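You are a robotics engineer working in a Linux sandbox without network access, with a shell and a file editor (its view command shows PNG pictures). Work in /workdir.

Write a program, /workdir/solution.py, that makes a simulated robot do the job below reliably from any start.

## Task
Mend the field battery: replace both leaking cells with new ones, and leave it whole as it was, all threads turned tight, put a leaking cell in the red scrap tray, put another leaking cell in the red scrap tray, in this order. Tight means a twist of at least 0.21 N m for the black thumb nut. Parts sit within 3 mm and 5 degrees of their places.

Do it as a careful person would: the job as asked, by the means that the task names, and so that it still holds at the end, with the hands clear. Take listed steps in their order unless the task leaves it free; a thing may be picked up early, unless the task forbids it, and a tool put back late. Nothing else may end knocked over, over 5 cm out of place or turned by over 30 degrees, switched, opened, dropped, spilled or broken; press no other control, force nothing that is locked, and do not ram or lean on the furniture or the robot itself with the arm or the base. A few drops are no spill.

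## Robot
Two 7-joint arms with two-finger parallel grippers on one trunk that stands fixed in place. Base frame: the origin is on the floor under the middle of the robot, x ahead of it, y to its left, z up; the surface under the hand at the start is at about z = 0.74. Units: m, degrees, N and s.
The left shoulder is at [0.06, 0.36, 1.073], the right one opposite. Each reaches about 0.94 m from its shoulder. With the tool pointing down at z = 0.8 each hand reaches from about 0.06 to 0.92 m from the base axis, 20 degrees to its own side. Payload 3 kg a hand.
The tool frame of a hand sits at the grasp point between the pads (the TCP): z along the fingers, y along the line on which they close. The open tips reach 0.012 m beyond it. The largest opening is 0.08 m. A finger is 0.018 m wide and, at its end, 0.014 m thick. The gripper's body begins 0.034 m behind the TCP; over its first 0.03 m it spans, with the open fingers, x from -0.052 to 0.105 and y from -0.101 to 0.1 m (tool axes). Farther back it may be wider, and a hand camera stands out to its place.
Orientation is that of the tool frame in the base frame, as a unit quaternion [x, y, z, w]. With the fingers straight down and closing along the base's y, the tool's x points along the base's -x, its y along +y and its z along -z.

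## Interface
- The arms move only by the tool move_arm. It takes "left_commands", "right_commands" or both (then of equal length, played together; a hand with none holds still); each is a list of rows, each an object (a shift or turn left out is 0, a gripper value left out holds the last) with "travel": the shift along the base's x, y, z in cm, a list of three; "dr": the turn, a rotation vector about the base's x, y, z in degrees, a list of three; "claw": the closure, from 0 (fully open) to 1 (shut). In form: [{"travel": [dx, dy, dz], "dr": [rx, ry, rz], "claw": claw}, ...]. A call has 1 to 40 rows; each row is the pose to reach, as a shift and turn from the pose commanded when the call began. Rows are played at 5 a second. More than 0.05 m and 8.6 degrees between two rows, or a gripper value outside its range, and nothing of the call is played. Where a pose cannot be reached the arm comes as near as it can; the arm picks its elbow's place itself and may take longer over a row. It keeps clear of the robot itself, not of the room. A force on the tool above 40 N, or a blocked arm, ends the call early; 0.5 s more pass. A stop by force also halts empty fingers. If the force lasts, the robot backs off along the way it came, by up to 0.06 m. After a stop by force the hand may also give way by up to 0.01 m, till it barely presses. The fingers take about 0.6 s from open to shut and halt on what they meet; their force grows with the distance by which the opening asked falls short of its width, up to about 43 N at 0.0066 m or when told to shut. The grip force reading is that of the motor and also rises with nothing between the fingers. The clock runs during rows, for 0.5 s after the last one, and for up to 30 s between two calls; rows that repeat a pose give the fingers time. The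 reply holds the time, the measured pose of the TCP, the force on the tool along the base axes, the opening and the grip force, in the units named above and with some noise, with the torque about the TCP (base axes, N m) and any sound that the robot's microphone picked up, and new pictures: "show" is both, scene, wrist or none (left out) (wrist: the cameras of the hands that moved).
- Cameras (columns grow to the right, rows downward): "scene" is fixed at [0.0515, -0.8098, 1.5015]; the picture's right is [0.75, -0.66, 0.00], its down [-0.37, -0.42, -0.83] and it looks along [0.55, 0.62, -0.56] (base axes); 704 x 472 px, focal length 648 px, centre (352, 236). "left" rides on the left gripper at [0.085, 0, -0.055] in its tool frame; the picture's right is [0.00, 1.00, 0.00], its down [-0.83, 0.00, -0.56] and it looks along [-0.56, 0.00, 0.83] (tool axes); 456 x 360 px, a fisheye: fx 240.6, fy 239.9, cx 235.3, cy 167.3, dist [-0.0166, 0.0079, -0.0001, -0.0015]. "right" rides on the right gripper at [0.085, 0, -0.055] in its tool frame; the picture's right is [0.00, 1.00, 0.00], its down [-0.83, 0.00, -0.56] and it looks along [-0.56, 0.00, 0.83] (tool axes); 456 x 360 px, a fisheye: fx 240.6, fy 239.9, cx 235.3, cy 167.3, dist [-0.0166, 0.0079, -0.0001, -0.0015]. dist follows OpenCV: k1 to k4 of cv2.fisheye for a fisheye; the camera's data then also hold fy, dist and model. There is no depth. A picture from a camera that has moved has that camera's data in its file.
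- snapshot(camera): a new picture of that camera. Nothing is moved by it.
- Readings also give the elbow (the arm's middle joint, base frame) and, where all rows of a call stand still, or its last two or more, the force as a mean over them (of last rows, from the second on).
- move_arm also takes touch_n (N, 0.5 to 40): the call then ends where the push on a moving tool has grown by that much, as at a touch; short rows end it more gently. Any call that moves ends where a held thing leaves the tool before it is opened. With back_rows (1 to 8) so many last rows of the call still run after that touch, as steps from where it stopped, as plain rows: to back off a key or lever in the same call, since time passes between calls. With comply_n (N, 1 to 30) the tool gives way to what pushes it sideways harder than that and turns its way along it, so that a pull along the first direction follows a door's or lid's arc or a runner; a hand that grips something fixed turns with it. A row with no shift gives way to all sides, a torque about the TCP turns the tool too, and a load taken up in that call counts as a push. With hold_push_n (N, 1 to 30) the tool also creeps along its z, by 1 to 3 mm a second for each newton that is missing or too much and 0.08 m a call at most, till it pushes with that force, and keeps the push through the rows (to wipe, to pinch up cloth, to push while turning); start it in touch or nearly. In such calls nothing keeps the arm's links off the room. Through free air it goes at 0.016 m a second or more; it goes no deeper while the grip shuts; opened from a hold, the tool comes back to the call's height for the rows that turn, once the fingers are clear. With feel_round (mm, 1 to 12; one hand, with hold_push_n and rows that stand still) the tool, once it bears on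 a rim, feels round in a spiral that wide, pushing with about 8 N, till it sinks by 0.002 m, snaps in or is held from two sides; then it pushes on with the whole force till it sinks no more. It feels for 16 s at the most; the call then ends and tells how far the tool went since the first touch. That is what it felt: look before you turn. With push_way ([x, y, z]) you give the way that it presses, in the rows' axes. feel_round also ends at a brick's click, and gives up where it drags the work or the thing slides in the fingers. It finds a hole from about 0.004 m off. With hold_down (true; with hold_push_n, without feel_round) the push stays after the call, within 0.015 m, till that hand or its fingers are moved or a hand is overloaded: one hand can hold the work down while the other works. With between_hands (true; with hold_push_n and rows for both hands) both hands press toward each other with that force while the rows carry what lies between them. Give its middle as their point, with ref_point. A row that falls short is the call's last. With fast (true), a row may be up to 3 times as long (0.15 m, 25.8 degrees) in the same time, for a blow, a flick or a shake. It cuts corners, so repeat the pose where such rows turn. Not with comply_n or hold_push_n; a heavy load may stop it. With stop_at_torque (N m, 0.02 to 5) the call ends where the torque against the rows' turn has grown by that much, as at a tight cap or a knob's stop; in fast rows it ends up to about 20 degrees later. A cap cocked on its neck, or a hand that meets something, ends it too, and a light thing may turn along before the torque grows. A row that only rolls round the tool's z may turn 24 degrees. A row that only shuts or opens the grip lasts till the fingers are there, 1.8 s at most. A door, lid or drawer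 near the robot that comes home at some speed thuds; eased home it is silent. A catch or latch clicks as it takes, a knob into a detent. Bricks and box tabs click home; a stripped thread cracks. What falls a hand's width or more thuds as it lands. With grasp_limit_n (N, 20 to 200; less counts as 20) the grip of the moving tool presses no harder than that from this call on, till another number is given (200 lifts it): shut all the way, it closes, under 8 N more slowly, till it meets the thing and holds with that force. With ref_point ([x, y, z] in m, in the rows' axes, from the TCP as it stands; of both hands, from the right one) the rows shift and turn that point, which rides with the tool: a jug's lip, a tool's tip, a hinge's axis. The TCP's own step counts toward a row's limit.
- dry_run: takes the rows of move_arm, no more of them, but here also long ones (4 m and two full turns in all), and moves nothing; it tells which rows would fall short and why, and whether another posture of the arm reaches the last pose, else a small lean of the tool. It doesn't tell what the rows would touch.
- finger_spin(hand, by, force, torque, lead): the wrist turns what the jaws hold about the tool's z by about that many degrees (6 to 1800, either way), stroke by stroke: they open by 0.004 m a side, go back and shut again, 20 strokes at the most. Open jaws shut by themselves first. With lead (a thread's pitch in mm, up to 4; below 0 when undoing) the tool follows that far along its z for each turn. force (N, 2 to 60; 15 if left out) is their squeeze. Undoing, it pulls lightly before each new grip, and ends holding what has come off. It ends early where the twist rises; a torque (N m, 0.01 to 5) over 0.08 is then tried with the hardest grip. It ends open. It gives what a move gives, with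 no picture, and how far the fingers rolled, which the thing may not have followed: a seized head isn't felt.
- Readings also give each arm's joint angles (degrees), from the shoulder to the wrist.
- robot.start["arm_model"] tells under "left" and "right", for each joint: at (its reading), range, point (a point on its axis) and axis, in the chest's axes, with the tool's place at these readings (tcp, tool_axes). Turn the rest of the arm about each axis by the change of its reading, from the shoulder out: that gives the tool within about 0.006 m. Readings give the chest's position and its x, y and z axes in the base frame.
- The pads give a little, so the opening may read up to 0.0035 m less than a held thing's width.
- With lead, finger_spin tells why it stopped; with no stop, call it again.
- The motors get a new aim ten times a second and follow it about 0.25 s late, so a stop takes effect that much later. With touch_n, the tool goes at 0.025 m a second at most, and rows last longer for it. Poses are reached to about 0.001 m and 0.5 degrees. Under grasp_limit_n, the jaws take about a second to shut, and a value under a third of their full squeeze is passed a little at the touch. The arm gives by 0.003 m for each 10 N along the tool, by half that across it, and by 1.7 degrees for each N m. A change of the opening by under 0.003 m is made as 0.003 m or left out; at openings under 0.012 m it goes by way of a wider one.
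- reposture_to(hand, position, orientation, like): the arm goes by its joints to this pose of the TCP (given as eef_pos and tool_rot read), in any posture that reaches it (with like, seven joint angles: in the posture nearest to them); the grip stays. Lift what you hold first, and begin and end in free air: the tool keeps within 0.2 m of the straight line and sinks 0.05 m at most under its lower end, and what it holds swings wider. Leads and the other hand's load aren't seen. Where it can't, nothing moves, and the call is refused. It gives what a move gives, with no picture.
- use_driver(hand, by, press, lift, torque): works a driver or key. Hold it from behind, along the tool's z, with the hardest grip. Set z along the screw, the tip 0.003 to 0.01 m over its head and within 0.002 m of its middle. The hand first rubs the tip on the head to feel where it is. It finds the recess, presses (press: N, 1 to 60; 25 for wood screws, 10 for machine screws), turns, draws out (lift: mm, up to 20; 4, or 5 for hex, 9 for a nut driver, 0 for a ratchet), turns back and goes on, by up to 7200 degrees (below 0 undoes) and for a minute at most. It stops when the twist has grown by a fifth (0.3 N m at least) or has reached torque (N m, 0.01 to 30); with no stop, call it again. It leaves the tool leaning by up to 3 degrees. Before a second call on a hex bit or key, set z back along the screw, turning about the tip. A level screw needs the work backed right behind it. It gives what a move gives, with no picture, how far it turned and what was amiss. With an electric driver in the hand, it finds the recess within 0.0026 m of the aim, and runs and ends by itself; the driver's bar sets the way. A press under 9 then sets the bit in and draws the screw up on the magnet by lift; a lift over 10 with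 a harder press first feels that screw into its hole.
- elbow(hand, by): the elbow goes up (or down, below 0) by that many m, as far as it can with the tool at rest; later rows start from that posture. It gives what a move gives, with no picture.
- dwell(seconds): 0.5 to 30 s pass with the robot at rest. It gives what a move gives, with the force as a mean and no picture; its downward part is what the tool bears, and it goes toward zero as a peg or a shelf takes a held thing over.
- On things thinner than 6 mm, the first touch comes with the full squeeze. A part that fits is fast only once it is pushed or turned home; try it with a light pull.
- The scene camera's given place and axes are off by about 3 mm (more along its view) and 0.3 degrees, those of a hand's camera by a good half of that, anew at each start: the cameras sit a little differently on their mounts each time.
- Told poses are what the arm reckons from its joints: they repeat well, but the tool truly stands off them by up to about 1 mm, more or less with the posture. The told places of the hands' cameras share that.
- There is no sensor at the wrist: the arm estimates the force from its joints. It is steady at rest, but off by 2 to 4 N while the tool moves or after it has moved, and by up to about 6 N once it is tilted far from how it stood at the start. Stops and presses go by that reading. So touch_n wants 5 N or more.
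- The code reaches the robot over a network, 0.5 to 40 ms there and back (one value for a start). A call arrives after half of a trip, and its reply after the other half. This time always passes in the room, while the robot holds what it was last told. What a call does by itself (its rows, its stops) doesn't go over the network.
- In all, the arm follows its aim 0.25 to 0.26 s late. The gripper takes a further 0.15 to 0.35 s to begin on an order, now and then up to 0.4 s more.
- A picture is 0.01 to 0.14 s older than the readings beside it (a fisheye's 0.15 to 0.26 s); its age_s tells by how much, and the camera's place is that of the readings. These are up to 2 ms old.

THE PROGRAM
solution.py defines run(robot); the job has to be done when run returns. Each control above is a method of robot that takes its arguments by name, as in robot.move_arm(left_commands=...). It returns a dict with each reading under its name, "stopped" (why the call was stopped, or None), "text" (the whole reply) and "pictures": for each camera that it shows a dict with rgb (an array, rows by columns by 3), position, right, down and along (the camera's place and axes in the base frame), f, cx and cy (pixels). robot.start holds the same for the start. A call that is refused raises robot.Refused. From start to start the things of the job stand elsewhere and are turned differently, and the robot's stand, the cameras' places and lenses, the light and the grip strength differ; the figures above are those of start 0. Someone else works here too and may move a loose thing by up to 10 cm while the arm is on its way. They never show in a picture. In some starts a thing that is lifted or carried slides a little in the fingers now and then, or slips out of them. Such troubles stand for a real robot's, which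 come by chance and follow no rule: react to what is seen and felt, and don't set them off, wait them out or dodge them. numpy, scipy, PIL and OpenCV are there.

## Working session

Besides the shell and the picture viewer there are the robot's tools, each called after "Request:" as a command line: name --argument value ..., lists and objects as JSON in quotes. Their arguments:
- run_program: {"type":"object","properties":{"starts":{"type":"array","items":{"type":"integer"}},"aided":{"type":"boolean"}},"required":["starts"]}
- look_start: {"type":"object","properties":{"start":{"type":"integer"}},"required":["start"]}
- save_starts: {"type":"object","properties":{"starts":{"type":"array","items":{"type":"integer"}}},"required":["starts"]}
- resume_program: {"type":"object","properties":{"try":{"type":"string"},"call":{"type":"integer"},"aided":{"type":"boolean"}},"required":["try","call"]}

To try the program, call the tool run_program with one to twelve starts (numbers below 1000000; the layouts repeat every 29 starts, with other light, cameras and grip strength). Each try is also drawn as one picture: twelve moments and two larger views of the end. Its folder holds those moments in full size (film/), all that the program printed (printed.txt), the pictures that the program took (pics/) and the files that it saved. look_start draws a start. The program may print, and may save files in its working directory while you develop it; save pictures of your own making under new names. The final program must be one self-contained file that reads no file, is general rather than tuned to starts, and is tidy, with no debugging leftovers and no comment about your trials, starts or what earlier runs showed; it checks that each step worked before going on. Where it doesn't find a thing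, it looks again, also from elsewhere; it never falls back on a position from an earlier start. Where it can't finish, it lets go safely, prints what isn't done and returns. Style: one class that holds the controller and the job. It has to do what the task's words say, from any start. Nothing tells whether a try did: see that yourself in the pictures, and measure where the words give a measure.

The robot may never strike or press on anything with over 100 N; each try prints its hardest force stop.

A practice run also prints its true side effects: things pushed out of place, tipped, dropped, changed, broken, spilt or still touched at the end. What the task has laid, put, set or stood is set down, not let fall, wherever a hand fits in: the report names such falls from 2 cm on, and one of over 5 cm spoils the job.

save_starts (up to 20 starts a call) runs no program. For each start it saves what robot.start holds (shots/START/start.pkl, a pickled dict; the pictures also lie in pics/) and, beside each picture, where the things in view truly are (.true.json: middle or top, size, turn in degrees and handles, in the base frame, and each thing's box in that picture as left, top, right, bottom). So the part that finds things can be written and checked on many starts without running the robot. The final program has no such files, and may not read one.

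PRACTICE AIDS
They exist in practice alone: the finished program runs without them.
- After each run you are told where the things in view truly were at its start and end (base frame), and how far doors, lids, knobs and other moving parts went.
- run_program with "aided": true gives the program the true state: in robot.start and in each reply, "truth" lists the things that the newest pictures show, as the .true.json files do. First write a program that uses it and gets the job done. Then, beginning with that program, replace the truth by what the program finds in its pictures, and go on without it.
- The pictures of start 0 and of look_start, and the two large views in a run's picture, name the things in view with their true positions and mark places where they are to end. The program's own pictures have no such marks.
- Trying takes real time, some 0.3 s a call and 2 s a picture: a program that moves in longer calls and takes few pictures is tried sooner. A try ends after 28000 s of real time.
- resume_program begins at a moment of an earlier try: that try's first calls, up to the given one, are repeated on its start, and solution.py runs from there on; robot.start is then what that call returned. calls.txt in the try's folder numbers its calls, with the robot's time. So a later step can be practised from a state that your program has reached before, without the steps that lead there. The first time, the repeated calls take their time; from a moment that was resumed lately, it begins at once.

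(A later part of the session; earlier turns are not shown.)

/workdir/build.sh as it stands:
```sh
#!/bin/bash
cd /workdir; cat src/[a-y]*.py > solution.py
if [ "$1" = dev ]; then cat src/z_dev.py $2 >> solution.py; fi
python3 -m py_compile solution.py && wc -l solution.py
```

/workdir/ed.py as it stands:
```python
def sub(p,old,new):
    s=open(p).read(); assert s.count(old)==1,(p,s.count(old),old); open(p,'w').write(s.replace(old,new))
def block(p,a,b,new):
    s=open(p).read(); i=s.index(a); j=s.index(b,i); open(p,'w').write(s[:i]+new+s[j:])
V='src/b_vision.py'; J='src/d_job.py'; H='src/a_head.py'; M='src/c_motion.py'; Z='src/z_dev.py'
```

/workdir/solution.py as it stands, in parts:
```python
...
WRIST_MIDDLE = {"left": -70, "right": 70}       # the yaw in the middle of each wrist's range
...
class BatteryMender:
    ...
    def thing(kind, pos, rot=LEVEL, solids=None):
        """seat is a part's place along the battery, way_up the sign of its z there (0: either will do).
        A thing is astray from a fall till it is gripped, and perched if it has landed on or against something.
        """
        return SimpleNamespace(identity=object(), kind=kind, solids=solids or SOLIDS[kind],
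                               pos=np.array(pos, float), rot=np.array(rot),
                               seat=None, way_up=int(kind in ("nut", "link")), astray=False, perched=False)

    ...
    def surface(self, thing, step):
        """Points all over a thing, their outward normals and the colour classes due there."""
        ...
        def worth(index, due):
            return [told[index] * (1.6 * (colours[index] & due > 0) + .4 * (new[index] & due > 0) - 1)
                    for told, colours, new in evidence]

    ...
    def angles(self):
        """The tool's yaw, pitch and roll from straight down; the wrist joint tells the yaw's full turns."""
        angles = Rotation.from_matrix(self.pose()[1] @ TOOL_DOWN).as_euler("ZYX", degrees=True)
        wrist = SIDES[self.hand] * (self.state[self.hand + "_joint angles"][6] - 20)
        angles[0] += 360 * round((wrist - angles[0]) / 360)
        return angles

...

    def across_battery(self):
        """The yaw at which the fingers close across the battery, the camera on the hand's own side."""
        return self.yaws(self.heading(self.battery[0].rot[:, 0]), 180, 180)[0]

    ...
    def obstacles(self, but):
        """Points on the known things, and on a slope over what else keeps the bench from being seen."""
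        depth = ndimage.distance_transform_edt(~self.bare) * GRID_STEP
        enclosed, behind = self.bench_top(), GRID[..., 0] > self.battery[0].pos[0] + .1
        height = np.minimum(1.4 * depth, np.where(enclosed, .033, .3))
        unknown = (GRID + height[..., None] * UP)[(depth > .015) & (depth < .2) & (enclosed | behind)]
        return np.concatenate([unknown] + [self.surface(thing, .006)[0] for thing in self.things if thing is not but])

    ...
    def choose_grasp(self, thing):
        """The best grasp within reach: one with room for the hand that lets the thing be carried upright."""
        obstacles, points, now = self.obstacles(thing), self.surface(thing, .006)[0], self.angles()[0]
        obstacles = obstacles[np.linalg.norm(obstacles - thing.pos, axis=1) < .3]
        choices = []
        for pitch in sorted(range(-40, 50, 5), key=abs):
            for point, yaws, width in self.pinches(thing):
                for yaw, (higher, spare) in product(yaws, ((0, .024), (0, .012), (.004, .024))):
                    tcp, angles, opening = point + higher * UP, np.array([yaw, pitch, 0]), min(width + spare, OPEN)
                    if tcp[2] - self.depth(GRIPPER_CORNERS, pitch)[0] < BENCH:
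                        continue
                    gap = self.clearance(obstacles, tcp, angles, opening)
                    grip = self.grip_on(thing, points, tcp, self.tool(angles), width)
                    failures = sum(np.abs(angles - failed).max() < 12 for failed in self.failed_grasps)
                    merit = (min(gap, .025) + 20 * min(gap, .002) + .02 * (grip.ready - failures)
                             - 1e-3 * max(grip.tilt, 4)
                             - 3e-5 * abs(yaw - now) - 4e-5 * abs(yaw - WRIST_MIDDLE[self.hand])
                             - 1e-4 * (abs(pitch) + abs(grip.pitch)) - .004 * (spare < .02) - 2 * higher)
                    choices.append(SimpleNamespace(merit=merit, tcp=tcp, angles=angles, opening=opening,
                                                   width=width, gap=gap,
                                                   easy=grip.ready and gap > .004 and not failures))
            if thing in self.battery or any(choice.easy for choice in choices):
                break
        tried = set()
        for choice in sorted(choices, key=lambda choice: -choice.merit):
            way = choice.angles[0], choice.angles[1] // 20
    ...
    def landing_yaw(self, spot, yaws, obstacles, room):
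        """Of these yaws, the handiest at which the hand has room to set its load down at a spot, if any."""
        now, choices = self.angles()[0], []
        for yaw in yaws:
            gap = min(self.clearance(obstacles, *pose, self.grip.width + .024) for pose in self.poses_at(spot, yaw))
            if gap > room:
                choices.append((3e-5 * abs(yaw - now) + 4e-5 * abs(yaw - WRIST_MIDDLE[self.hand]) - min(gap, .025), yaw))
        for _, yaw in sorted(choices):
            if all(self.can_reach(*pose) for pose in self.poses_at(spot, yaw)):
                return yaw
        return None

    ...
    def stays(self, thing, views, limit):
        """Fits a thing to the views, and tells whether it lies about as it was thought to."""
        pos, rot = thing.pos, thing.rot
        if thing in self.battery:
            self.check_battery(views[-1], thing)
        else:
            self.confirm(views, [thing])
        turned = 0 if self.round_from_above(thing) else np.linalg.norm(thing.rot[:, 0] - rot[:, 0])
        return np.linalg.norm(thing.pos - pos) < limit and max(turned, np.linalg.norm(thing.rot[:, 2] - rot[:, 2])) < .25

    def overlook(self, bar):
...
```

```bash
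cd /workdir; sed -n '891p;1075p' solution.py; cat > e.py <<'E'
from ed import *
sub(M, """                choices.append((3e-5 * abs(yaw - now) + 4e-5 * abs(yaw - WRIST_MIDDLE[self.hand]) - min(gap, .025), yaw))
""", """                choices.append((self.awkwardness(yaw) - min(gap, .025), yaw))
""")
sub(M, """        now, choices = self.angles()[0], []
        for yaw in yaws:
""", """        choices = []
        for yaw in yaws:
""")
sub(M, """        obstacles, points, now = self.obstacles(thing), self.surface(thing, .006)[0], self.angles()[0]
""", """        obstacles, points = self.obstacles(thing), self.surface(thing, .006)[0]
""")
sub(M, """                             - 1e-3 * max(grip.tilt, 4)
                             - 3e-5 * abs(yaw - now) - 4e-5 * abs(yaw - WRIST_MIDDLE[self.hand])
""", """                             - 1e-3 * max(grip.tilt, 4) - self.awkwardness(yaw)
""")
sub(M, """    def across_battery(self):
""", """    def awkwardness(self, yaw):
        \"\"\"What it costs to turn the wrist to a yaw, in metres of room that it is worth.\"\"\"
        return 3e-5 * abs(yaw - self.angles()[0]) + 4e-5 * abs(yaw - WRIST_MIDDLE[self.hand])

    def across_battery(self):
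""")
sub(J, """        return np.linalg.norm(thing.pos - pos) < limit and max(turned, np.linalg.norm(thing.rot[:, 2] - rot[:, 2])) < .25
""", """        tipped = np.linalg.norm(thing.rot[:, 2] - rot[:, 2])
        return np.linalg.norm(thing.pos - pos) < limit and max(turned, tipped) < .25
""")
E
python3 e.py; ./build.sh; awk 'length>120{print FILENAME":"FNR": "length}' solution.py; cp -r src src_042
```

```text
                choices.append((3e-5 * abs(yaw - now) + 4e-5 * abs(yaw - WRIST_MIDDLE[self.hand]) - min(gap, .025), yaw))
        return np.linalg.norm(thing.pos - pos) < limit and max(turned, np.linalg.norm(thing.rot[:, 2] - rot[:, 2])) < .25
1549 solution.py
```

Request:
run_program --starts '[40,41,42,43,44,45,46,47,48,49,50,51]' --aided false

```text
start 40: the program ran to its end; ended at 929 s after 615 calls; force stops 0; side effects: none; picture: runs/042_start40/film.png
truly, at the start (base frame, m): blue dry cell middle [0.685, 0.065, 0.778], turned -90.0 degrees; blue dry cell middle [0.685, 0.019, 0.778], turned -90.0 degrees; blue dry cell middle [0.775, -0.19, 0.77], turned 28.0 degrees; blue dry cell middle [0.613, -0.311, 0.776], turned -117.0 degrees; blue dry cell middle [0.685, -0.119, 0.778], turned -90.0 degrees; blue dry cell middle [0.685, -0.165, 0.778], turned -90.0 degrees; yellow cell link middle [0.685, 0.042, 0.819], turned -90.0 degrees; yellow cell link middle [0.685, -0.05, 0.819], turned -90.0 degrees; yellow cell link middle [0.685, -0.142, 0.819], turned -90.0 degrees; clamp bar middle [0.685, -0.05, 0.82], turned -90.0 degrees; black thumb nut middle [0.685, 0.11, 0.833], turned -90.0 degrees; black thumb nut middle [0.685, -0.21, 0.833], turned -90.0 degrees; leaking cell middle [0.685, -0.027, 0.778], turned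 -90.0 degrees; leaking cell middle [0.685, -0.073, 0.778], turned -90.0 degrees; cells scrap top [0.563, 0.15, 0.744], turned -74.0 degrees; spare cell block middle [0.599, -0.34, 0.755], turned -117.0 degrees
truly, at the end (base frame, m): blue dry cell middle [0.681, 0.065, 0.778], turned -90.0 degrees; blue dry cell middle [0.682, 0.019, 0.778], turned -90.0 degrees; blue dry cell middle [0.681, -0.027, 0.778], turned -33.0 degrees; blue dry cell middle [0.682, -0.073, 0.778], turned -117.0 degrees; blue dry cell middle [0.682, -0.119, 0.778], turned -90.0 degrees; blue dry cell middle [0.682, -0.165, 0.778], turned -90.0 degrees; yellow cell link middle [0.681, 0.042, 0.819], turned -90.0 degrees; yellow cell link middle [0.681, -0.05, 0.819], turned -90.0 degrees; yellow cell link middle [0.681, -0.142, 0.819], turned -90.0 degrees; clamp bar middle [0.681, -0.05, 0.82], turned -90.0 degrees; black thumb nut middle [0.682, 0.11, 0.833], turned 17.0 degrees; black thumb nut middle [0.682, -0.21, 0.833], turned 118.0 degrees; leaking cell middle [0.555, 0.176, 0.774], turned -61.0 degrees; leaking cell middle [0.567, 0.128, 0.774], turned -135.0 degrees; cells scrap top [0.563, 0.15, 0.744], turned -74.0 degrees; spare cell block middle [0.599, -0.34, 0.755], turned -117.0 degrees
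A nut is tight at 0.46 N m.
A nut is tight at 0.60 N m.
The battery is mended, both cells are in the tray.

start 41: the program ran to its end; ended at 928 s after 611 calls; force stops 0; side effects: none; picture: runs/042_start41/film.png
truly, at the start (base frame, m): blue dry cell middle [0.635, 0.115, 0.778], turned -90.0 degrees; blue dry cell middle [0.635, 0.069, 0.778], turned -90.0 degrees; blue dry cell middle [0.507, -0.171, 0.77], turned -25.0 degrees; blue dry cell middle [0.765, -0.155, 0.776], turned -101.0 degrees; blue dry cell middle [0.635, -0.069, 0.778], turned -90.0 degrees; blue dry cell middle [0.635, -0.115, 0.778], turned -90.0 degrees; yellow cell link middle [0.635, 0.092, 0.819], turned -90.0 degrees; yellow cell link middle [0.635, 0.0, 0.819], turned -90.0 degrees; yellow cell link middle [0.635, -0.092, 0.819], turned -90.0 degrees; clamp bar middle [0.635, 0.0, 0.82], turned -90.0 degrees; black thumb nut middle [0.635, 0.16, 0.833], turned -90.0 degrees; black thumb nut middle [0.635, -0.16, 0.833], turned -90.0 degrees; leaking cell middle [0.635, 0.023, 0.778], turned -90.0 degrees; leaking cell middle [0.635, -0.023, 0.778], turned -90.0 degrees; cells scrap top [0.695, 0.313, 0.744], turned -90.0 degrees; spare cell block middle [0.758, -0.187, 0.755], turned -101.0 degrees
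truly, at the end (base frame, m): blue dry cell middle [0.635, 0.114, 0.778], turned -90.0 degrees; blue dry cell middle [0.635, 0.068, 0.778], turned -90.0 degrees; blue dry cell middle [0.635, 0.022, 0.778], turned 6.0 degrees; blue dry cell middle [0.636, -0.024, 0.778], turned -71.0 degrees; blue dry cell middle [0.635, -0.07, 0.778], turned -90.0 degrees; blue dry cell middle [0.635, -0.116, 0.778], turned -90.0 degrees; yellow cell link middle [0.636, 0.091, 0.819], turned -90.0 degrees; yellow cell link middle [0.635, 0.0, 0.819], turned -90.0 degrees; yellow cell link middle [0.635, -0.093, 0.819], turned -90.0 degrees; clamp bar middle [0.636, -0.001, 0.82], turned -90.0 degrees; black thumb nut middle [0.635, 0.159, 0.833], turned 120.0 degrees; black thumb nut middle [0.635, -0.161, 0.833], turned 89.0 degrees; leaking cell middle [0.692, 0.344, 0.774], turned -44.0 degrees; leaking cell middle [0.693, 0.287, 0.774], turned -75.0 degrees; cells scrap top [0.695, 0.313, 0.744], turned -90.0 degrees; red scrap tray middle [0.695, 0.313, 0.76], turned -90.0 degrees
A nut is tight at 0.52 N m.
A nut is tight at 0.63 N m.
The battery is mended, both cells are in the tray.

start 42: the program ran to its end; ended at 926 s after 607 calls; force stops 0; side effects: none; picture: runs/042_start42/film.png
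truly, at the start (base frame, m): blue dry cell middle [0.635, 0.065, 0.778], turned -90.0 degrees; blue dry cell middle [0.635, 0.019, 0.778], turned -90.0 degrees; blue dry cell middle [0.696, -0.325, 0.77], turned 10.0 degrees; blue dry cell middle [0.543, -0.251, 0.776], turned -102.0 degrees; blue dry cell middle [0.635, -0.119, 0.778], turned -90.0 degrees; blue dry cell middle [0.635, -0.165, 0.778], turned -90.0 degrees; yellow cell link middle [0.635, 0.042, 0.819], turned -90.0 degrees; yellow cell link middle [0.635, -0.05, 0.819], turned -90.0 degrees; yellow cell link middle [0.635, -0.142, 0.819], turned -90.0 degrees; clamp bar middle [0.635, -0.05, 0.82], turned -90.0 degrees; black thumb nut middle [0.635, 0.11, 0.833], turned -90.0 degrees; black thumb nut middle [0.635, -0.21, 0.833], turned -90.0 degrees; leaking cell middle [0.635, -0.027, 0.778], turned -90.0 degrees; leaking cell middle [0.635, -0.073, 0.778], turned -90.0 degrees; cells scrap top [0.621, 0.265, 0.744], turned -111.0 degrees; red scrap tray middle [0.621, 0.265, 0.76], turned -111.0 degrees
truly, at the end (base frame, m): blue dry cell middle [0.634, 0.064, 0.778], turned -90.0 degrees; blue dry cell middle [0.634, 0.018, 0.778], turned -90.0 degrees; blue dry cell middle [0.634, -0.028, 0.778], turned 24.0 degrees; blue dry cell middle [0.633, -0.074, 0.778], turned -87.0 degrees; blue dry cell middle [0.633, -0.12, 0.778], turned -90.0 degrees; blue dry cell middle [0.633, -0.166, 0.778], turned -90.0 degrees; yellow cell link middle [0.634, 0.041, 0.819], turned -90.0 degrees; yellow cell link middle [0.634, -0.051, 0.819], turned -91.0 degrees; yellow cell link middle [0.633, -0.143, 0.819], turned -90.0 degrees; clamp bar middle [0.633, -0.051, 0.82], turned -90.0 degrees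; black thumb nut middle [0.634, 0.109, 0.833], turned 35.0 degrees; black thumb nut middle [0.633, -0.211, 0.833], turned 141.0 degrees; leaking cell middle [0.629, 0.292, 0.774], turned -60.0 degrees; leaking cell middle [0.609, 0.24, 0.774], turned -105.0 degrees; cells scrap top [0.621, 0.265, 0.744], turned -111.0 degrees; spare cell block middle [0.537, -0.282, 0.755], turned -102.0 degrees
A nut is tight at 0.57 N m.
A nut is tight at 0.45 N m.
The battery is mended, both cells are in the tray.

start 43: the program ran to its end; ended at 948 s after 620 calls; force stops 1, the hardest at 40 N; side effects: none; picture: runs/042_start43/film.png
truly, at the start (base frame, m): blue dry cell middle [0.635, 0.065, 0.778], turned -90.0 degrees; blue dry cell middle [0.635, 0.019, 0.778], turned -90.0 degrees; blue dry cell middle [0.528, -0.039, 0.77], turned -172.0 degrees; blue dry cell middle [0.616, -0.341, 0.776], turned -91.0 degrees; blue dry cell middle [0.635, -0.119, 0.778], turned -90.0 degrees; blue dry cell middle [0.635, -0.165, 0.778], turned -90.0 degrees; yellow cell link middle [0.635, 0.042, 0.819], turned -90.0 degrees; yellow cell link middle [0.635, -0.05, 0.819], turned -90.0 degrees; yellow cell link middle [0.635, -0.142, 0.819], turned -90.0 degrees; clamp bar middle [0.635, -0.05, 0.82], turned -90.0 degrees; black thumb nut middle [0.635, 0.11, 0.833], turned -90.0 degrees; black thumb nut middle [0.635, -0.21, 0.833], turned -90.0 degrees; leaking cell middle [0.635, -0.027, 0.778], turned -90.0 degrees; leaking cell middle [0.635, -0.073, 0.778], turned -90.0 degrees; cells scrap top [0.638, 0.237, 0.744], turned -97.0 degrees; red scrap tray middle [0.638, 0.237, 0.76], turned -97.0 degrees
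truly, at the end (base frame, m): blue dry cell middle [0.635, 0.064, 0.778], turned -90.0 degrees; blue dry cell middle [0.635, 0.018, 0.778], turned -90.0 degrees; blue dry cell middle [0.635, -0.028, 0.778], turned -97.0 degrees; blue dry cell middle [0.635, -0.074, 0.778], turned -60.0 degrees; blue dry cell middle [0.635, -0.12, 0.778], turned -90.0 degrees; blue dry cell middle [0.635, -0.166, 0.778], turned -90.0 degrees; yellow cell link middle [0.635, 0.041, 0.819], turned -90.0 degrees; yellow cell link middle [0.634, -0.051, 0.819], turned -90.0 degrees; yellow cell link middle [0.635, -0.142, 0.819], turned -90.0 degrees; clamp bar middle [0.635, -0.05, 0.82], turned -90.0 degrees; black thumb nut middle [0.635, 0.11, 0.833], turned 18.0 degrees; black thumb nut middle [0.636, -0.21, 0.833], turned 78.0 degrees; leaking cell middle [0.641, 0.264, 0.774], turned -89.0 degrees; leaking cell middle [0.633, 0.21, 0.774], turned -60.0 degrees; cells scrap top [0.638, 0.237, 0.744], turned -97.0 degrees; spare cell block middle [0.615, -0.373, 0.755], turned -91.0 degrees
A nut is tight at 0.42 N m.
A nut is tight at 0.39 N m.
The battery is mended, both cells are in the tray.

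start 44: the program ran to its end; ended at 1011 s after 683 calls; force stops 0; side effects: none; picture: runs/042_start44/film.png
truly, at the start (base frame, m): blue dry cell middle [0.685, 0.065, 0.778], turned -90.0 degrees; blue dry cell middle [0.685, 0.019, 0.778], turned -90.0 degrees; blue dry cell middle [0.765, -0.135, 0.77], turned 30.0 degrees; blue dry cell middle [0.79, -0.337, 0.776], turned -102.0 degrees; blue dry cell middle [0.685, -0.119, 0.778], turned -90.0 degrees; blue dry cell middle [0.685, -0.165, 0.778], turned -90.0 degrees; yellow cell link middle [0.685, 0.042, 0.819], turned -90.0 degrees; yellow cell link middle [0.685, -0.05, 0.819], turned -90.0 degrees; yellow cell link middle [0.685, -0.142, 0.819], turned -90.0 degrees; clamp bar middle [0.685, -0.05, 0.82], turned -90.0 degrees; black thumb nut middle [0.685, 0.11, 0.833], turned -90.0 degrees; black thumb nut middle [0.685, -0.21, 0.833], turned -90.0 degrees; leaking cell middle [0.685, -0.027, 0.778], turned -90.0 degrees; leaking cell middle [0.685, -0.073, 0.778], turned -90.0 degrees; cells scrap top [0.728, 0.282, 0.744], turned -91.0 degrees; cell holder middle [0.685, -0.05, 0.789], turned -90.0 degrees
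truly, at the end (base frame, m): blue dry cell middle [0.685, 0.065, 0.778], turned -90.0 degrees; blue dry cell middle [0.685, 0.019, 0.778], turned -90.0 degrees; blue dry cell middle [0.685, -0.027, 0.778], turned -15.0 degrees; blue dry cell middle [0.685, -0.073, 0.778], turned -72.0 degrees; blue dry cell middle [0.685, -0.119, 0.778], turned -90.0 degrees; blue dry cell middle [0.685, -0.165, 0.778], turned -90.0 degrees; yellow cell link middle [0.685, 0.042, 0.819], turned -90.0 degrees; yellow cell link middle [0.684, -0.05, 0.819], turned -91.0 degrees; yellow cell link middle [0.685, -0.142, 0.819], turned -90.0 degrees; clamp bar middle [0.684, -0.05, 0.82], turned -90.0 degrees; black thumb nut middle [0.685, 0.11, 0.833], turned 41.0 degrees; black thumb nut middle [0.685, -0.21, 0.833], turned 105.0 degrees; leaking cell middle [0.724, 0.311, 0.774], turned -134.0 degrees; leaking cell middle [0.725, 0.259, 0.774], turned 120.0 degrees; cells scrap top [0.728, 0.282, 0.744], turned -91.0 degrees
A nut is tight at 0.49 N m.
A nut is tight at 0.45 N m.
Trouble: the tray is not where it was.
The battery is mended, both cells are in the tray.

start 45: the program ran to its end; ended at 1050 s after 693 calls; force stops 0; side effects: none; picture: runs/042_start45/film.png
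truly, at the start (base frame, m): blue dry cell middle [0.635, 0.065, 0.778], turned -90.0 degrees; blue dry cell middle [0.635, 0.019, 0.778], turned -90.0 degrees; blue dry cell middle [0.543, -0.006, 0.77], turned -130.0 degrees; blue dry cell middle [0.785, -0.23, 0.776], turned -128.0 degrees; blue dry cell middle [0.635, -0.119, 0.778], turned -90.0 degrees; blue dry cell middle [0.635, -0.165, 0.778], turned -90.0 degrees; yellow cell link middle [0.635, 0.042, 0.819], turned -90.0 degrees; yellow cell link middle [0.635, -0.05, 0.819], turned -90.0 degrees; yellow cell link middle [0.635, -0.142, 0.819], turned -90.0 degrees; clamp bar middle [0.635, -0.05, 0.82], turned -90.0 degrees; black thumb nut middle [0.635, 0.11, 0.833], turned -90.0 degrees; black thumb nut middle [0.635, -0.21, 0.833], turned -90.0 degrees; leaking cell middle [0.635, -0.027, 0.778], turned -90.0 degrees; leaking cell middle [0.635, -0.073, 0.778], turned -90.0 degrees; cells scrap top [0.507, 0.199, 0.744], turned -111.0 degrees; red scrap tray middle [0.507, 0.199, 0.76], turned -111.0 degrees
truly, at the end (base frame, m): blue dry cell middle [0.634, 0.064, 0.778], turned -90.0 degrees; blue dry cell middle [0.634, 0.018, 0.778], turned -90.0 degrees; blue dry cell middle [0.634, -0.029, 0.778], turned -37.0 degrees; blue dry cell middle [0.634, -0.075, 0.778], turned -99.0 degrees; blue dry cell middle [0.634, -0.12, 0.778], turned -90.0 degrees; blue dry cell middle [0.634, -0.166, 0.778], turned -90.0 degrees; yellow cell link middle [0.633, 0.041, 0.819], turned -90.0 degrees; yellow cell link middle [0.633, -0.051, 0.819], turned -90.0 degrees; yellow cell link middle [0.633, -0.143, 0.819], turned -90.0 degrees; clamp bar middle [0.633, -0.051, 0.82], turned -90.0 degrees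; black thumb nut middle [0.634, 0.109, 0.833], turned 78.0 degrees; black thumb nut middle [0.634, -0.211, 0.833], turned 123.0 degrees; leaking cell middle [0.514, 0.225, 0.774], turned -90.0 degrees; leaking cell middle [0.492, 0.176, 0.774], turned 180.0 degrees; cells scrap top [0.507, 0.199, 0.744], turned -111.0 degrees; red scrap tray middle [0.507, 0.199, 0.76], turned -111.0 degrees
Trouble: the new cell slipped out of the fingers.
Trouble: the new cell is not where it was.
A nut is tight at 0.42 N m.
A nut is tight at 0.43 N m.
The battery is mended, both cells are in the tray.

start 46: the program ran to its end; ended at 964 s after 640 calls; force stops 0; side effects: none; picture: runs/042_start46/film.png
truly, at the start (base frame, m): blue dry cell middle [0.635, 0.215, 0.778], turned -90.0 degrees; blue dry cell middle [0.635, 0.169, 0.778], turned -90.0 degrees; blue dry cell middle [0.597, -0.296, 0.77], turned 168.0 degrees; blue dry cell middle [0.756, -0.108, 0.776], turned -56.0 degrees; blue dry cell middle [0.635, 0.031, 0.778], turned -90.0 degrees; blue dry cell middle [0.635, -0.015, 0.778], turned -90.0 degrees; yellow cell link middle [0.635, 0.192, 0.819], turned -90.0 degrees; yellow cell link middle [0.635, 0.1, 0.819], turned -90.0 degrees; yellow cell link middle [0.635, 0.008, 0.819], turned -90.0 degrees; clamp bar middle [0.635, 0.1, 0.82], turned -90.0 degrees; black thumb nut middle [0.635, 0.26, 0.833], turned -90.0 degrees; black thumb nut middle [0.635, -0.06, 0.833], turned -90.0 degrees; leaking cell middle [0.635, 0.123, 0.778], turned -90.0 degrees; leaking cell middle [0.635, 0.077, 0.778], turned -90.0 degrees; cells scrap top [0.678, 0.381, 0.744], turned -92.0 degrees; red scrap tray middle [0.678, 0.381, 0.76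], turned -92.0 degrees
truly, at the end (base frame, m): blue dry cell middle [0.635, 0.215, 0.778], turned -91.0 degrees; blue dry cell middle [0.635, 0.169, 0.778], turned -91.0 degrees; blue dry cell middle [0.635, 0.123, 0.778], turned 107.0 degrees; blue dry cell middle [0.633, 0.077, 0.778], turned -26.0 degrees; blue dry cell middle [0.633, 0.032, 0.778], turned -91.0 degrees; blue dry cell middle [0.632, -0.014, 0.778], turned -91.0 degrees; yellow cell link middle [0.635, 0.192, 0.819], turned -91.0 degrees; yellow cell link middle [0.634, 0.1, 0.819], turned -91.0 degrees; yellow cell link middle [0.633, 0.008, 0.819], turned -91.0 degrees; clamp bar middle [0.635, 0.101, 0.82], turned -91.0 degrees; black thumb nut middle [0.636, 0.261, 0.833], turned 85.0 degrees; black thumb nut middle [0.632, -0.059, 0.833], turned 18.0 degrees; leaking cell middle [0.681, 0.406, 0.774], turned -90.0 degrees; leaking cell middle [0.679, 0.358, 0.774], turned -171.0 degrees; cells scrap top [0.68, 0.379, 0.744], turned -93.0 degrees; red scrap tray middle [0.68, 0.379, 0.76], turned -93.0 degrees
A nut is tight at 0.54 N m.
A nut is tight at 0.42 N m.
The battery is mended, both cells are in the tray.

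start 47: the program ran to its end; ended at 981 s after 633 calls; force stops 0; side effects: none; picture: runs/042_start47/film.png
truly, at the start (base frame, m): blue dry cell middle [0.685, 0.115, 0.778], turned -90.0 degrees; blue dry cell middle [0.685, 0.069, 0.778], turned -90.0 degrees; blue dry cell middle [0.785, -0.276, 0.77], turned 135.0 degrees; blue dry cell middle [0.632, -0.272, 0.776], turned -84.0 degrees; blue dry cell middle [0.685, -0.069, 0.778], turned -90.0 degrees; blue dry cell middle [0.685, -0.115, 0.778], turned -90.0 degrees; yellow cell link middle [0.685, 0.092, 0.819], turned -90.0 degrees; yellow cell link middle [0.685, 0.0, 0.819], turned -90.0 degrees; yellow cell link middle [0.685, -0.092, 0.819], turned -90.0 degrees; clamp bar middle [0.685, 0.0, 0.82], turned -90.0 degrees; black thumb nut middle [0.685, 0.16, 0.833], turned -90.0 degrees; black thumb nut middle [0.685, -0.16, 0.833], turned -90.0 degrees; leaking cell middle [0.685, 0.023, 0.778], turned -90.0 degrees; leaking cell middle [0.685, -0.023, 0.778], turned -90.0 degrees; cells scrap top [0.582, 0.292, 0.744], turned -114.0 degrees; spare cell block middle [0.636, -0.303, 0.755], turned -84.0 degrees
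truly, at the end (base frame, m): blue dry cell middle [0.681, 0.116, 0.778], turned -90.0 degrees; blue dry cell middle [0.682, 0.07, 0.778], turned -90.0 degrees; blue dry cell middle [0.682, 0.024, 0.778], turned 135.0 degrees; blue dry cell middle [0.682, -0.022, 0.778], turned -54.0 degrees; blue dry cell middle [0.682, -0.068, 0.778], turned -90.0 degrees; blue dry cell middle [0.682, -0.114, 0.778], turned -90.0 degrees; yellow cell link middle [0.681, 0.093, 0.819], turned -90.0 degrees; yellow cell link middle [0.682, 0.0, 0.819], turned -90.0 degrees; yellow cell link middle [0.681, -0.091, 0.819], turned -90.0 degrees; clamp bar middle [0.681, 0.001, 0.82], turned -90.0 degrees; black thumb nut middle [0.682, 0.161, 0.833], turned -162.0 degrees; black thumb nut middle [0.682, -0.159, 0.833], turned -61.0 degrees; leaking cell middle [0.592, 0.318, 0.774], turned -91.0 degrees; leaking cell middle [0.569, 0.27, 0.774], turned -61.0 degrees; cells scrap top [0.583, 0.291, 0.744], turned -114.0 degrees; red scrap tray middle [0.583, 0.291, 0.76], turned -114.0 degrees
A nut is tight at 0.41 N m.
A nut is tight at 0.54 N m.
The battery is mended, both cells are in the tray.

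start 48: the program ran to its end; ended at 1034 s after 688 calls; force stops 0; side effects: none; picture: runs/042_start48/film.png
truly, at the start (base frame, m): blue dry cell middle [0.585, 0.065, 0.778], turned -90.0 degrees; blue dry cell middle [0.585, 0.019, 0.778], turned -90.0 degrees; blue dry cell middle [0.625, -0.298, 0.77], turned 98.0 degrees; blue dry cell middle [0.477, -0.309, 0.776], turned -72.0 degrees; blue dry cell middle [0.585, -0.119, 0.778], turned -90.0 degrees; blue dry cell middle [0.585, -0.165, 0.778], turned -90.0 degrees; yellow cell link middle [0.585, 0.042, 0.819], turned -90.0 degrees; yellow cell link middle [0.585, -0.05, 0.819], turned -90.0 degrees; yellow cell link middle [0.585, -0.142, 0.819], turned -90.0 degrees; clamp bar middle [0.585, -0.05, 0.82], turned -90.0 degrees; black thumb nut middle [0.585, 0.11, 0.833], turned -90.0 degrees; black thumb nut middle [0.585, -0.21, 0.833], turned -90.0 degrees; leaking cell middle [0.585, -0.027, 0.778], turned -90.0 degrees; leaking cell middle [0.585, -0.073, 0.778], turned -90.0 degrees; cells scrap top [0.55, 0.237, 0.744], turned -106.0 degrees; red scrap tray middle [0.55, 0.237, 0.76], turned -106.0 degrees
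truly, at the end (base frame, m): blue dry cell middle [0.585, 0.064, 0.778], turned -90.0 degrees; blue dry cell middle [0.584, 0.018, 0.778], turned -90.0 degrees; blue dry cell middle [0.585, -0.028, 0.778], turned 68.0 degrees; blue dry cell middle [0.584, -0.074, 0.778], turned -73.0 degrees; blue dry cell middle [0.583, -0.12, 0.778], turned -90.0 degrees; blue dry cell middle [0.583, -0.166, 0.778], turned -90.0 degrees; yellow cell link middle [0.584, 0.041, 0.819], turned -91.0 degrees; yellow cell link middle [0.584, -0.051, 0.819], turned -91.0 degrees; yellow cell link middle [0.582, -0.143, 0.819], turned -90.0 degrees; clamp bar middle [0.583, -0.051, 0.82], turned -90.0 degrees; black thumb nut middle [0.585, 0.109, 0.833], turned 18.0 degrees; black thumb nut middle [0.583, -0.211, 0.833], turned 135.0 degrees; leaking cell middle [0.555, 0.264, 0.774], turned -73.0 degrees; leaking cell middle [0.542, 0.209, 0.774], turned -105.0 degrees; cells scrap top [0.55, 0.237, 0.744], turned -106.0 degrees; spare cell block middle [0.487, -0.34, 0.755], turned -72.0 degrees
Trouble: the new cell slipped out of the fingers.
Trouble: the bar slipped out of the fingers.
A nut is tight at 0.57 N m.
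A nut is tight at 0.58 N m.
The battery is mended, both cells are in the tray.

start 49: the program ran to its end; ended at 975 s after 625 calls; force stops 0; side effects: none; picture: runs/042_start49/film.png
truly, at the start (base frame, m): blue dry cell middle [0.585, 0.165, 0.778], turned -90.0 degrees; blue dry cell middle [0.585, 0.119, 0.778], turned -90.0 degrees; blue dry cell middle [0.627, -0.229, 0.77], turned 12.0 degrees; blue dry cell middle [0.489, -0.145, 0.776], turned -88.0 degrees; blue dry cell middle [0.585, -0.019, 0.778], turned -90.0 degrees; blue dry cell middle [0.585, -0.065, 0.778], turned -90.0 degrees; yellow cell link middle [0.585, 0.142, 0.819], turned -90.0 degrees; yellow cell link middle [0.585, 0.05, 0.819], turned -90.0 degrees; yellow cell link middle [0.585, -0.042, 0.819], turned -90.0 degrees; clamp bar middle [0.585, 0.05, 0.82], turned -90.0 degrees; black thumb nut middle [0.585, 0.21, 0.833], turned -90.0 degrees; black thumb nut middle [0.585, -0.11, 0.833], turned -90.0 degrees; leaking cell middle [0.585, 0.073, 0.778], turned -90.0 degrees; leaking cell middle [0.585, 0.027, 0.778], turned -90.0 degrees; cells scrap top [0.457, 0.35, 0.744], turned -92.0 degrees; red scrap tray middle [0.457, 0.35, 0.76], turned -92.0 degrees
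truly, at the end (base frame, m): blue dry cell middle [0.584, 0.166, 0.778], turned -90.0 degrees; blue dry cell middle [0.584, 0.12, 0.778], turned -90.0 degrees; blue dry cell middle [0.584, 0.074, 0.778], turned 28.0 degrees; blue dry cell middle [0.584, 0.028, 0.778], turned -57.0 degrees; blue dry cell middle [0.584, -0.018, 0.778], turned -90.0 degrees; blue dry cell middle [0.584, -0.064, 0.778], turned -90.0 degrees; yellow cell link middle [0.584, 0.143, 0.819], turned -91.0 degrees; yellow cell link middle [0.584, 0.052, 0.819], turned -90.0 degrees; yellow cell link middle [0.583, -0.04, 0.819], turned -90.0 degrees; clamp bar middle [0.585, 0.052, 0.82], turned -90.0 degrees; black thumb nut middle [0.584, 0.211, 0.833], turned 100.0 degrees; black thumb nut middle [0.584, -0.109, 0.833], turned 50.0 degrees; leaking cell middle [0.455, 0.377, 0.774], turned -105.0 degrees; leaking cell middle [0.454, 0.326, 0.774], turned -75.0 degrees; red scrap tray middle [0.457, 0.35, 0.76], turned -92.0 degrees; spare cell block middle [0.49, -0.176, 0.755], turned -87.0 degrees
A nut is tight at 0.31 N m.
A nut is tight at 0.41 N m.
The battery is mended, both cells are in the tray.

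start 50: the program ran to its end; ended at 945 s after 618 calls; force stops 1, the hardest at 40 N; side effects: none; picture: runs/042_start50/film.png
truly, at the start (base frame, m): blue dry cell middle [0.585, 0.165, 0.778], turned -90.0 degrees; blue dry cell middle [0.585, 0.119, 0.778], turned -90.0 degrees; blue dry cell middle [0.503, -0.095, 0.77], turned -121.0 degrees; blue dry cell middle [0.682, -0.188, 0.776], turned -81.0 degrees; blue dry cell middle [0.585, -0.019, 0.778], turned -90.0 degrees; blue dry cell middle [0.585, -0.065, 0.778], turned -90.0 degrees; yellow cell link middle [0.585, 0.142, 0.819], turned -90.0 degrees; yellow cell link middle [0.585, 0.05, 0.819], turned -90.0 degrees; yellow cell link middle [0.585, -0.042, 0.819], turned -90.0 degrees; clamp bar middle [0.585, 0.05, 0.82], turned -90.0 degrees; black thumb nut middle [0.585, 0.21, 0.833], turned -90.0 degrees; black thumb nut middle [0.585, -0.11, 0.833], turned -90.0 degrees; leaking cell middle [0.585, 0.073, 0.778], turned -90.0 degrees; leaking cell middle [0.585, 0.027, 0.778], turned -90.0 degrees; cells scrap top [0.493, 0.33, 0.744], turned -79.0 degrees; spare cell block middle [0.687, -0.219, 0.755], turned -81.0 degrees
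truly, at the end (base frame, m): blue dry cell middle [0.584, 0.165, 0.778], turned -90.0 degrees; blue dry cell middle [0.585, 0.119, 0.778], turned -90.0 degrees; blue dry cell middle [0.584, 0.073, 0.778], turned 149.0 degrees; blue dry cell middle [0.584, 0.026, 0.778], turned -51.0 degrees; blue dry cell middle [0.585, -0.019, 0.778], turned -90.0 degrees; blue dry cell middle [0.584, -0.065, 0.778], turned -90.0 degrees; yellow cell link middle [0.585, 0.142, 0.819], turned -90.0 degrees; yellow cell link middle [0.584, 0.05, 0.819], turned -90.0 degrees; yellow cell link middle [0.585, -0.042, 0.819], turned -90.0 degrees; clamp bar middle [0.585, 0.05, 0.82], turned -90.0 degrees; black thumb nut middle [0.584, 0.21, 0.833], turned -80.0 degrees; black thumb nut middle [0.584, -0.11, 0.833], turned 81.0 degrees; leaking cell middle [0.489, 0.359, 0.774], turned -88.0 degrees; leaking cell middle [0.495, 0.306, 0.774], turned -75.0 degrees; cells scrap top [0.493, 0.33, 0.744], turned -79.0 degrees; red scrap tray middle [0.493, 0.33, 0.76], turned -79.0 degrees
A nut is tight at 0.39 N m.
A nut is tight at 0.42 N m.
The battery is mended, both cells are in the tray.

start 51: the program ran to its end; ended at 933 s after 606 calls; force stops 0; side effects: none; picture: runs/042_start51/film.png
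truly, at the start (base frame, m): blue dry cell middle [0.585, 0.115, 0.778], turned -90.0 degrees; blue dry cell middle [0.585, 0.069, 0.778], turned -90.0 degrees; blue dry cell middle [0.49, -0.053, 0.77], turned -28.0 degrees; blue dry cell middle [0.489, -0.288, 0.776], turned -98.0 degrees; blue dry cell middle [0.585, -0.069, 0.778], turned -90.0 degrees; blue dry cell middle [0.585, -0.115, 0.778], turned -90.0 degrees; yellow cell link middle [0.585, 0.092, 0.819], turned -90.0 degrees; yellow cell link middle [0.585, 0.0, 0.819], turned -90.0 degrees; yellow cell link middle [0.585, -0.092, 0.819], turned -90.0 degrees; clamp bar middle [0.585, 0.0, 0.82], turned -90.0 degrees; black thumb nut middle [0.585, 0.16, 0.833], turned -90.0 degrees; black thumb nut middle [0.585, -0.16, 0.833], turned -90.0 degrees; leaking cell middle [0.585, 0.023, 0.778], turned -90.0 degrees; leaking cell middle [0.585, -0.023, 0.778], turned -90.0 degrees; cells scrap top [0.577, 0.327, 0.744], turned -107.0 degrees; red scrap tray middle [0.577, 0.327, 0.76], turned -107.0 degrees
truly, at the end (base frame, m): blue dry cell middle [0.584, 0.115, 0.778], turned -90.0 degrees; blue dry cell middle [0.584, 0.069, 0.778], turned -90.0 degrees; blue dry cell middle [0.584, 0.024, 0.778], turned -119.0 degrees; blue dry cell middle [0.585, -0.024, 0.778], turned -98.0 degrees; blue dry cell middle [0.585, -0.069, 0.778], turned -90.0 degrees; blue dry cell middle [0.585, -0.115, 0.778], turned -90.0 degrees; yellow cell link middle [0.585, 0.092, 0.819], turned -90.0 degrees; yellow cell link middle [0.585, 0.0, 0.819], turned -90.0 degrees; yellow cell link middle [0.585, -0.092, 0.819], turned -90.0 degrees; clamp bar middle [0.585, 0.001, 0.82], turned -90.0 degrees; black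 thumb nut middle [0.584, 0.16, 0.833], turned 116.0 degrees; black thumb nut middle [0.584, -0.16, 0.833], turned 66.0 degrees; leaking cell middle [0.583, 0.355, 0.774], turned -59.0 degrees; leaking cell middle [0.567, 0.302, 0.774], turned -43.0 degrees; cells scrap top [0.577, 0.327, 0.744], turned -107.0 degrees; spare cell block middle [0.485, -0.32, 0.755], turned -98.0 degrees
A nut is tight at 0.47 N m.
A nut is tight at 0.44 N m.
The battery is mended, both cells are in the tray.
```

```bash
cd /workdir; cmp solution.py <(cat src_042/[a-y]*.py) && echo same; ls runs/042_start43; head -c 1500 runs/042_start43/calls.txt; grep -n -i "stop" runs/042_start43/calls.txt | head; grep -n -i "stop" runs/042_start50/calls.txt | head
```

```text
same
calls.txt
film
film.png
pics
printed.txt
solution.py
1 2.6 s move_arm
2 4.9 s move_arm
3 5.7 s move_arm
4 8.0 s move_arm
5 8.0 s snapshot
6 9.6 s move_arm
7 9.7 s snapshot
8 12.2 s move_arm
9 13.0 s move_arm
10 15.5 s move_arm
11 15.5 s snapshot
12 17.1 s move_arm
13 17.1 s snapshot
14 24.5 s move_arm
15 24.5 s snapshot
16 26.1 s move_arm
17 26.1 s snapshot
18 27.5 s move_arm
19 27.5 s snapshot
20 30.7 s move_arm
21 30.7 s snapshot
22 33.9 s move_arm
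23 33.9 s snapshot
24 54.0 s move_arm
25 57.4 s move_arm
26 57.5 s snapshot
27 59.0 s move_arm
28 59.0 s snapshot
29 62.2 s move_arm
30 62.2 s snapshot
31 65.4 s move_arm
32 65.5 s snapshot
33 79.8 s dry_run
34 82.9 s move_arm
35 84.3 s move_arm
36 84.3 s snapshot
37 85.6 s move_arm
38 87.5 s move_arm
39 87.5 s snapshot
40 89.7 s move_arm
41 91.6 s move_arm
42 92.5 s move_arm
43 94.2 s move_arm
44 97.2 s move_arm
45 98.5 s move_arm
46 101.5 s move_arm
47 102.4 s move_arm
48 103.5 s move_arm
49 106.5 s move_arm
50 107.6 s move_arm
51 110.6 s move_arm
52 111.5 s move_arm
53 113.2 s move_arm
54 116.2 s move_arm
55 117.4 s move_arm
56 120.3 s move_arm
57 121.3 s move_arm
58 122.6 s move_arm
59 125.6 s move_arm
60 126.7 s move_arm
61 129.7 s move_arm
62 130.6 s move_arm
63 131.7 s move_arm
64 134.7 s move_arm
65 135.8 s move_arm
66 138.8 s move_arm
67 139.7 s move_arm
68 140.9 s move_arm
69 143.8 s move_arm
70 145.0 s move_arm
71 147.9 s move_arm
72 148.8 s move_arm
73 150.5 s move_arm
74 153.6 s move_arm
75 154.7 s move_arm
76 157.6 s move_arm
77 158.6 s move_arm
78 160.2 s move_arm
79
```

View /workdir/runs/042_start48/film.png

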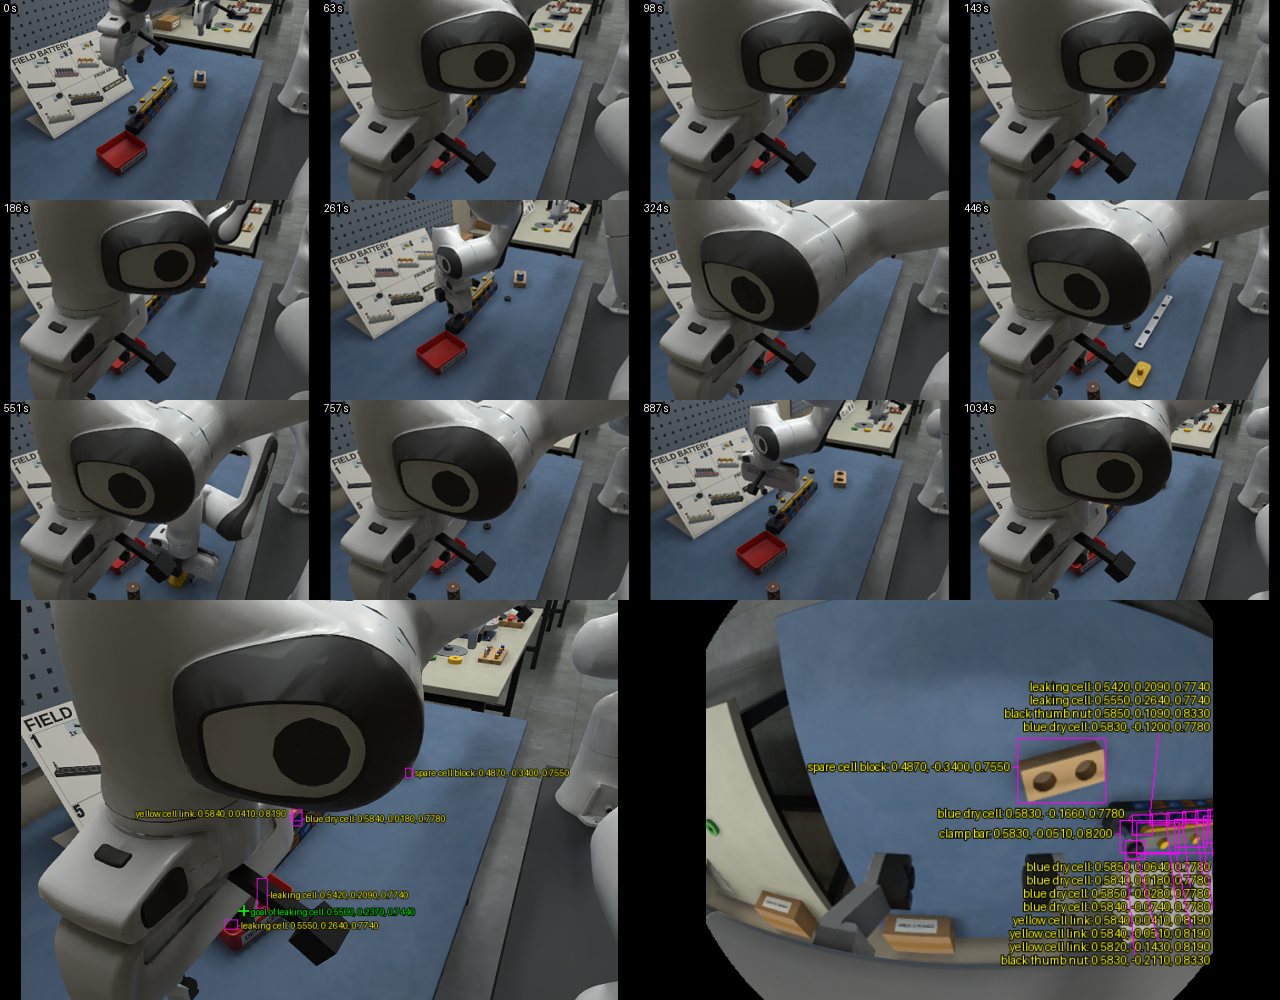

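```bash
cd /workdir; for s in 40 41 42 43 44 45 46 47 48 49 50 51; do echo -n "$s: "; ls runs/042_start$s/pics/*.png | wc -l; done; python3 - <<'E'
import glob,cv2,numpy as np
F=sorted(glob.glob('/workdir/runs/042_start40/pics/*.png'),key=lambda f:int(f.split('/')[-1].split('_')[0]))
ims=[]
for f in F[48:66]:
    im=cv2.resize(cv2.imread(f),(228,180),interpolation=cv2.INTER_AREA); cv2.putText(im,f.split('/')[-1][:-4],(3,14),0,.45,(0,255,255),1); ims.append(im)
cv2.imwrite('/workdir/v/a.png',np.vstack([np.hstack(ims[i:i+6]) for i in range(0,18,6)]))
E
```

```text
40: 103
41: 102
42: 101
43: 104
44: 121
45: 125
46: 109
47: 106
48: 125
49: 109
50: 104
51: 101
```

View /workdir/v/a.png

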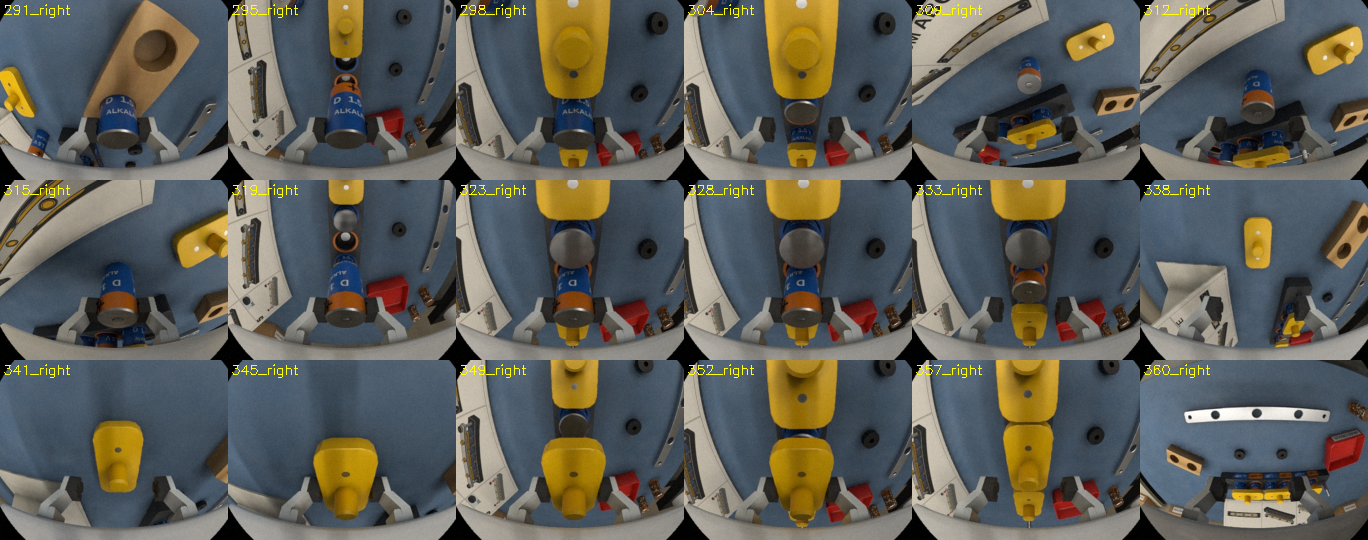

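```bash
cd /workdir; cat > pol.py <<'E'
# python3 pol.py RUNPREFIX : the picture taken just after the second new cell was let go, for each start
import glob,cv2,json,sys,numpy as np
ims=[]
for d in sorted(glob.glob(f'/workdir/runs/{sys.argv[1]}_start*')):
    F=sorted([f for f in glob.glob(d+'/pics/*.png') if not f.split('/')[-1].startswith('000')],key=lambda f:int(f.split('/')[-1].split('_')[0]))
    def frac(f,kind):
        h=cv2.cvtColor(cv2.imread(f)[180:262,205:265],cv2.COLOR_BGR2HSV).astype(int)
        return np.mean((h[...,0]>(17 if kind=='y' else 4))&(h[...,0]<(35 if kind=='y' else 16))&(h[...,1]>130)&(h[...,2]>70))
    Y=[k for k,f in enumerate(F) if frac(f,'y')>.85]
    # the last run of pictures with a link in the fingers, then back to the last one with an orange band
    k=[k for k in Y if k-1 in Y][-1]
    while k>0 and not (.08<frac(F[k],'o') and frac(F[k],'y')<.2): k-=1
    im=cv2.imread(F[k])[20:330,120:350]; cv2.putText(im,d.split('_')[-1]+' '+F[k].split('/')[-1][:-4],(3,14),0,.45,(0,255,255),1); ims.append(im)
while len(ims)%6: ims.append(ims[0]*0)
cv2.imwrite('/workdir/v/a.png',np.vstack([np.hstack(ims[i:i+6]) for i in range(0,len(ims),6)]))
E
python3 pol.py 042
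```

```text
(no output)
```

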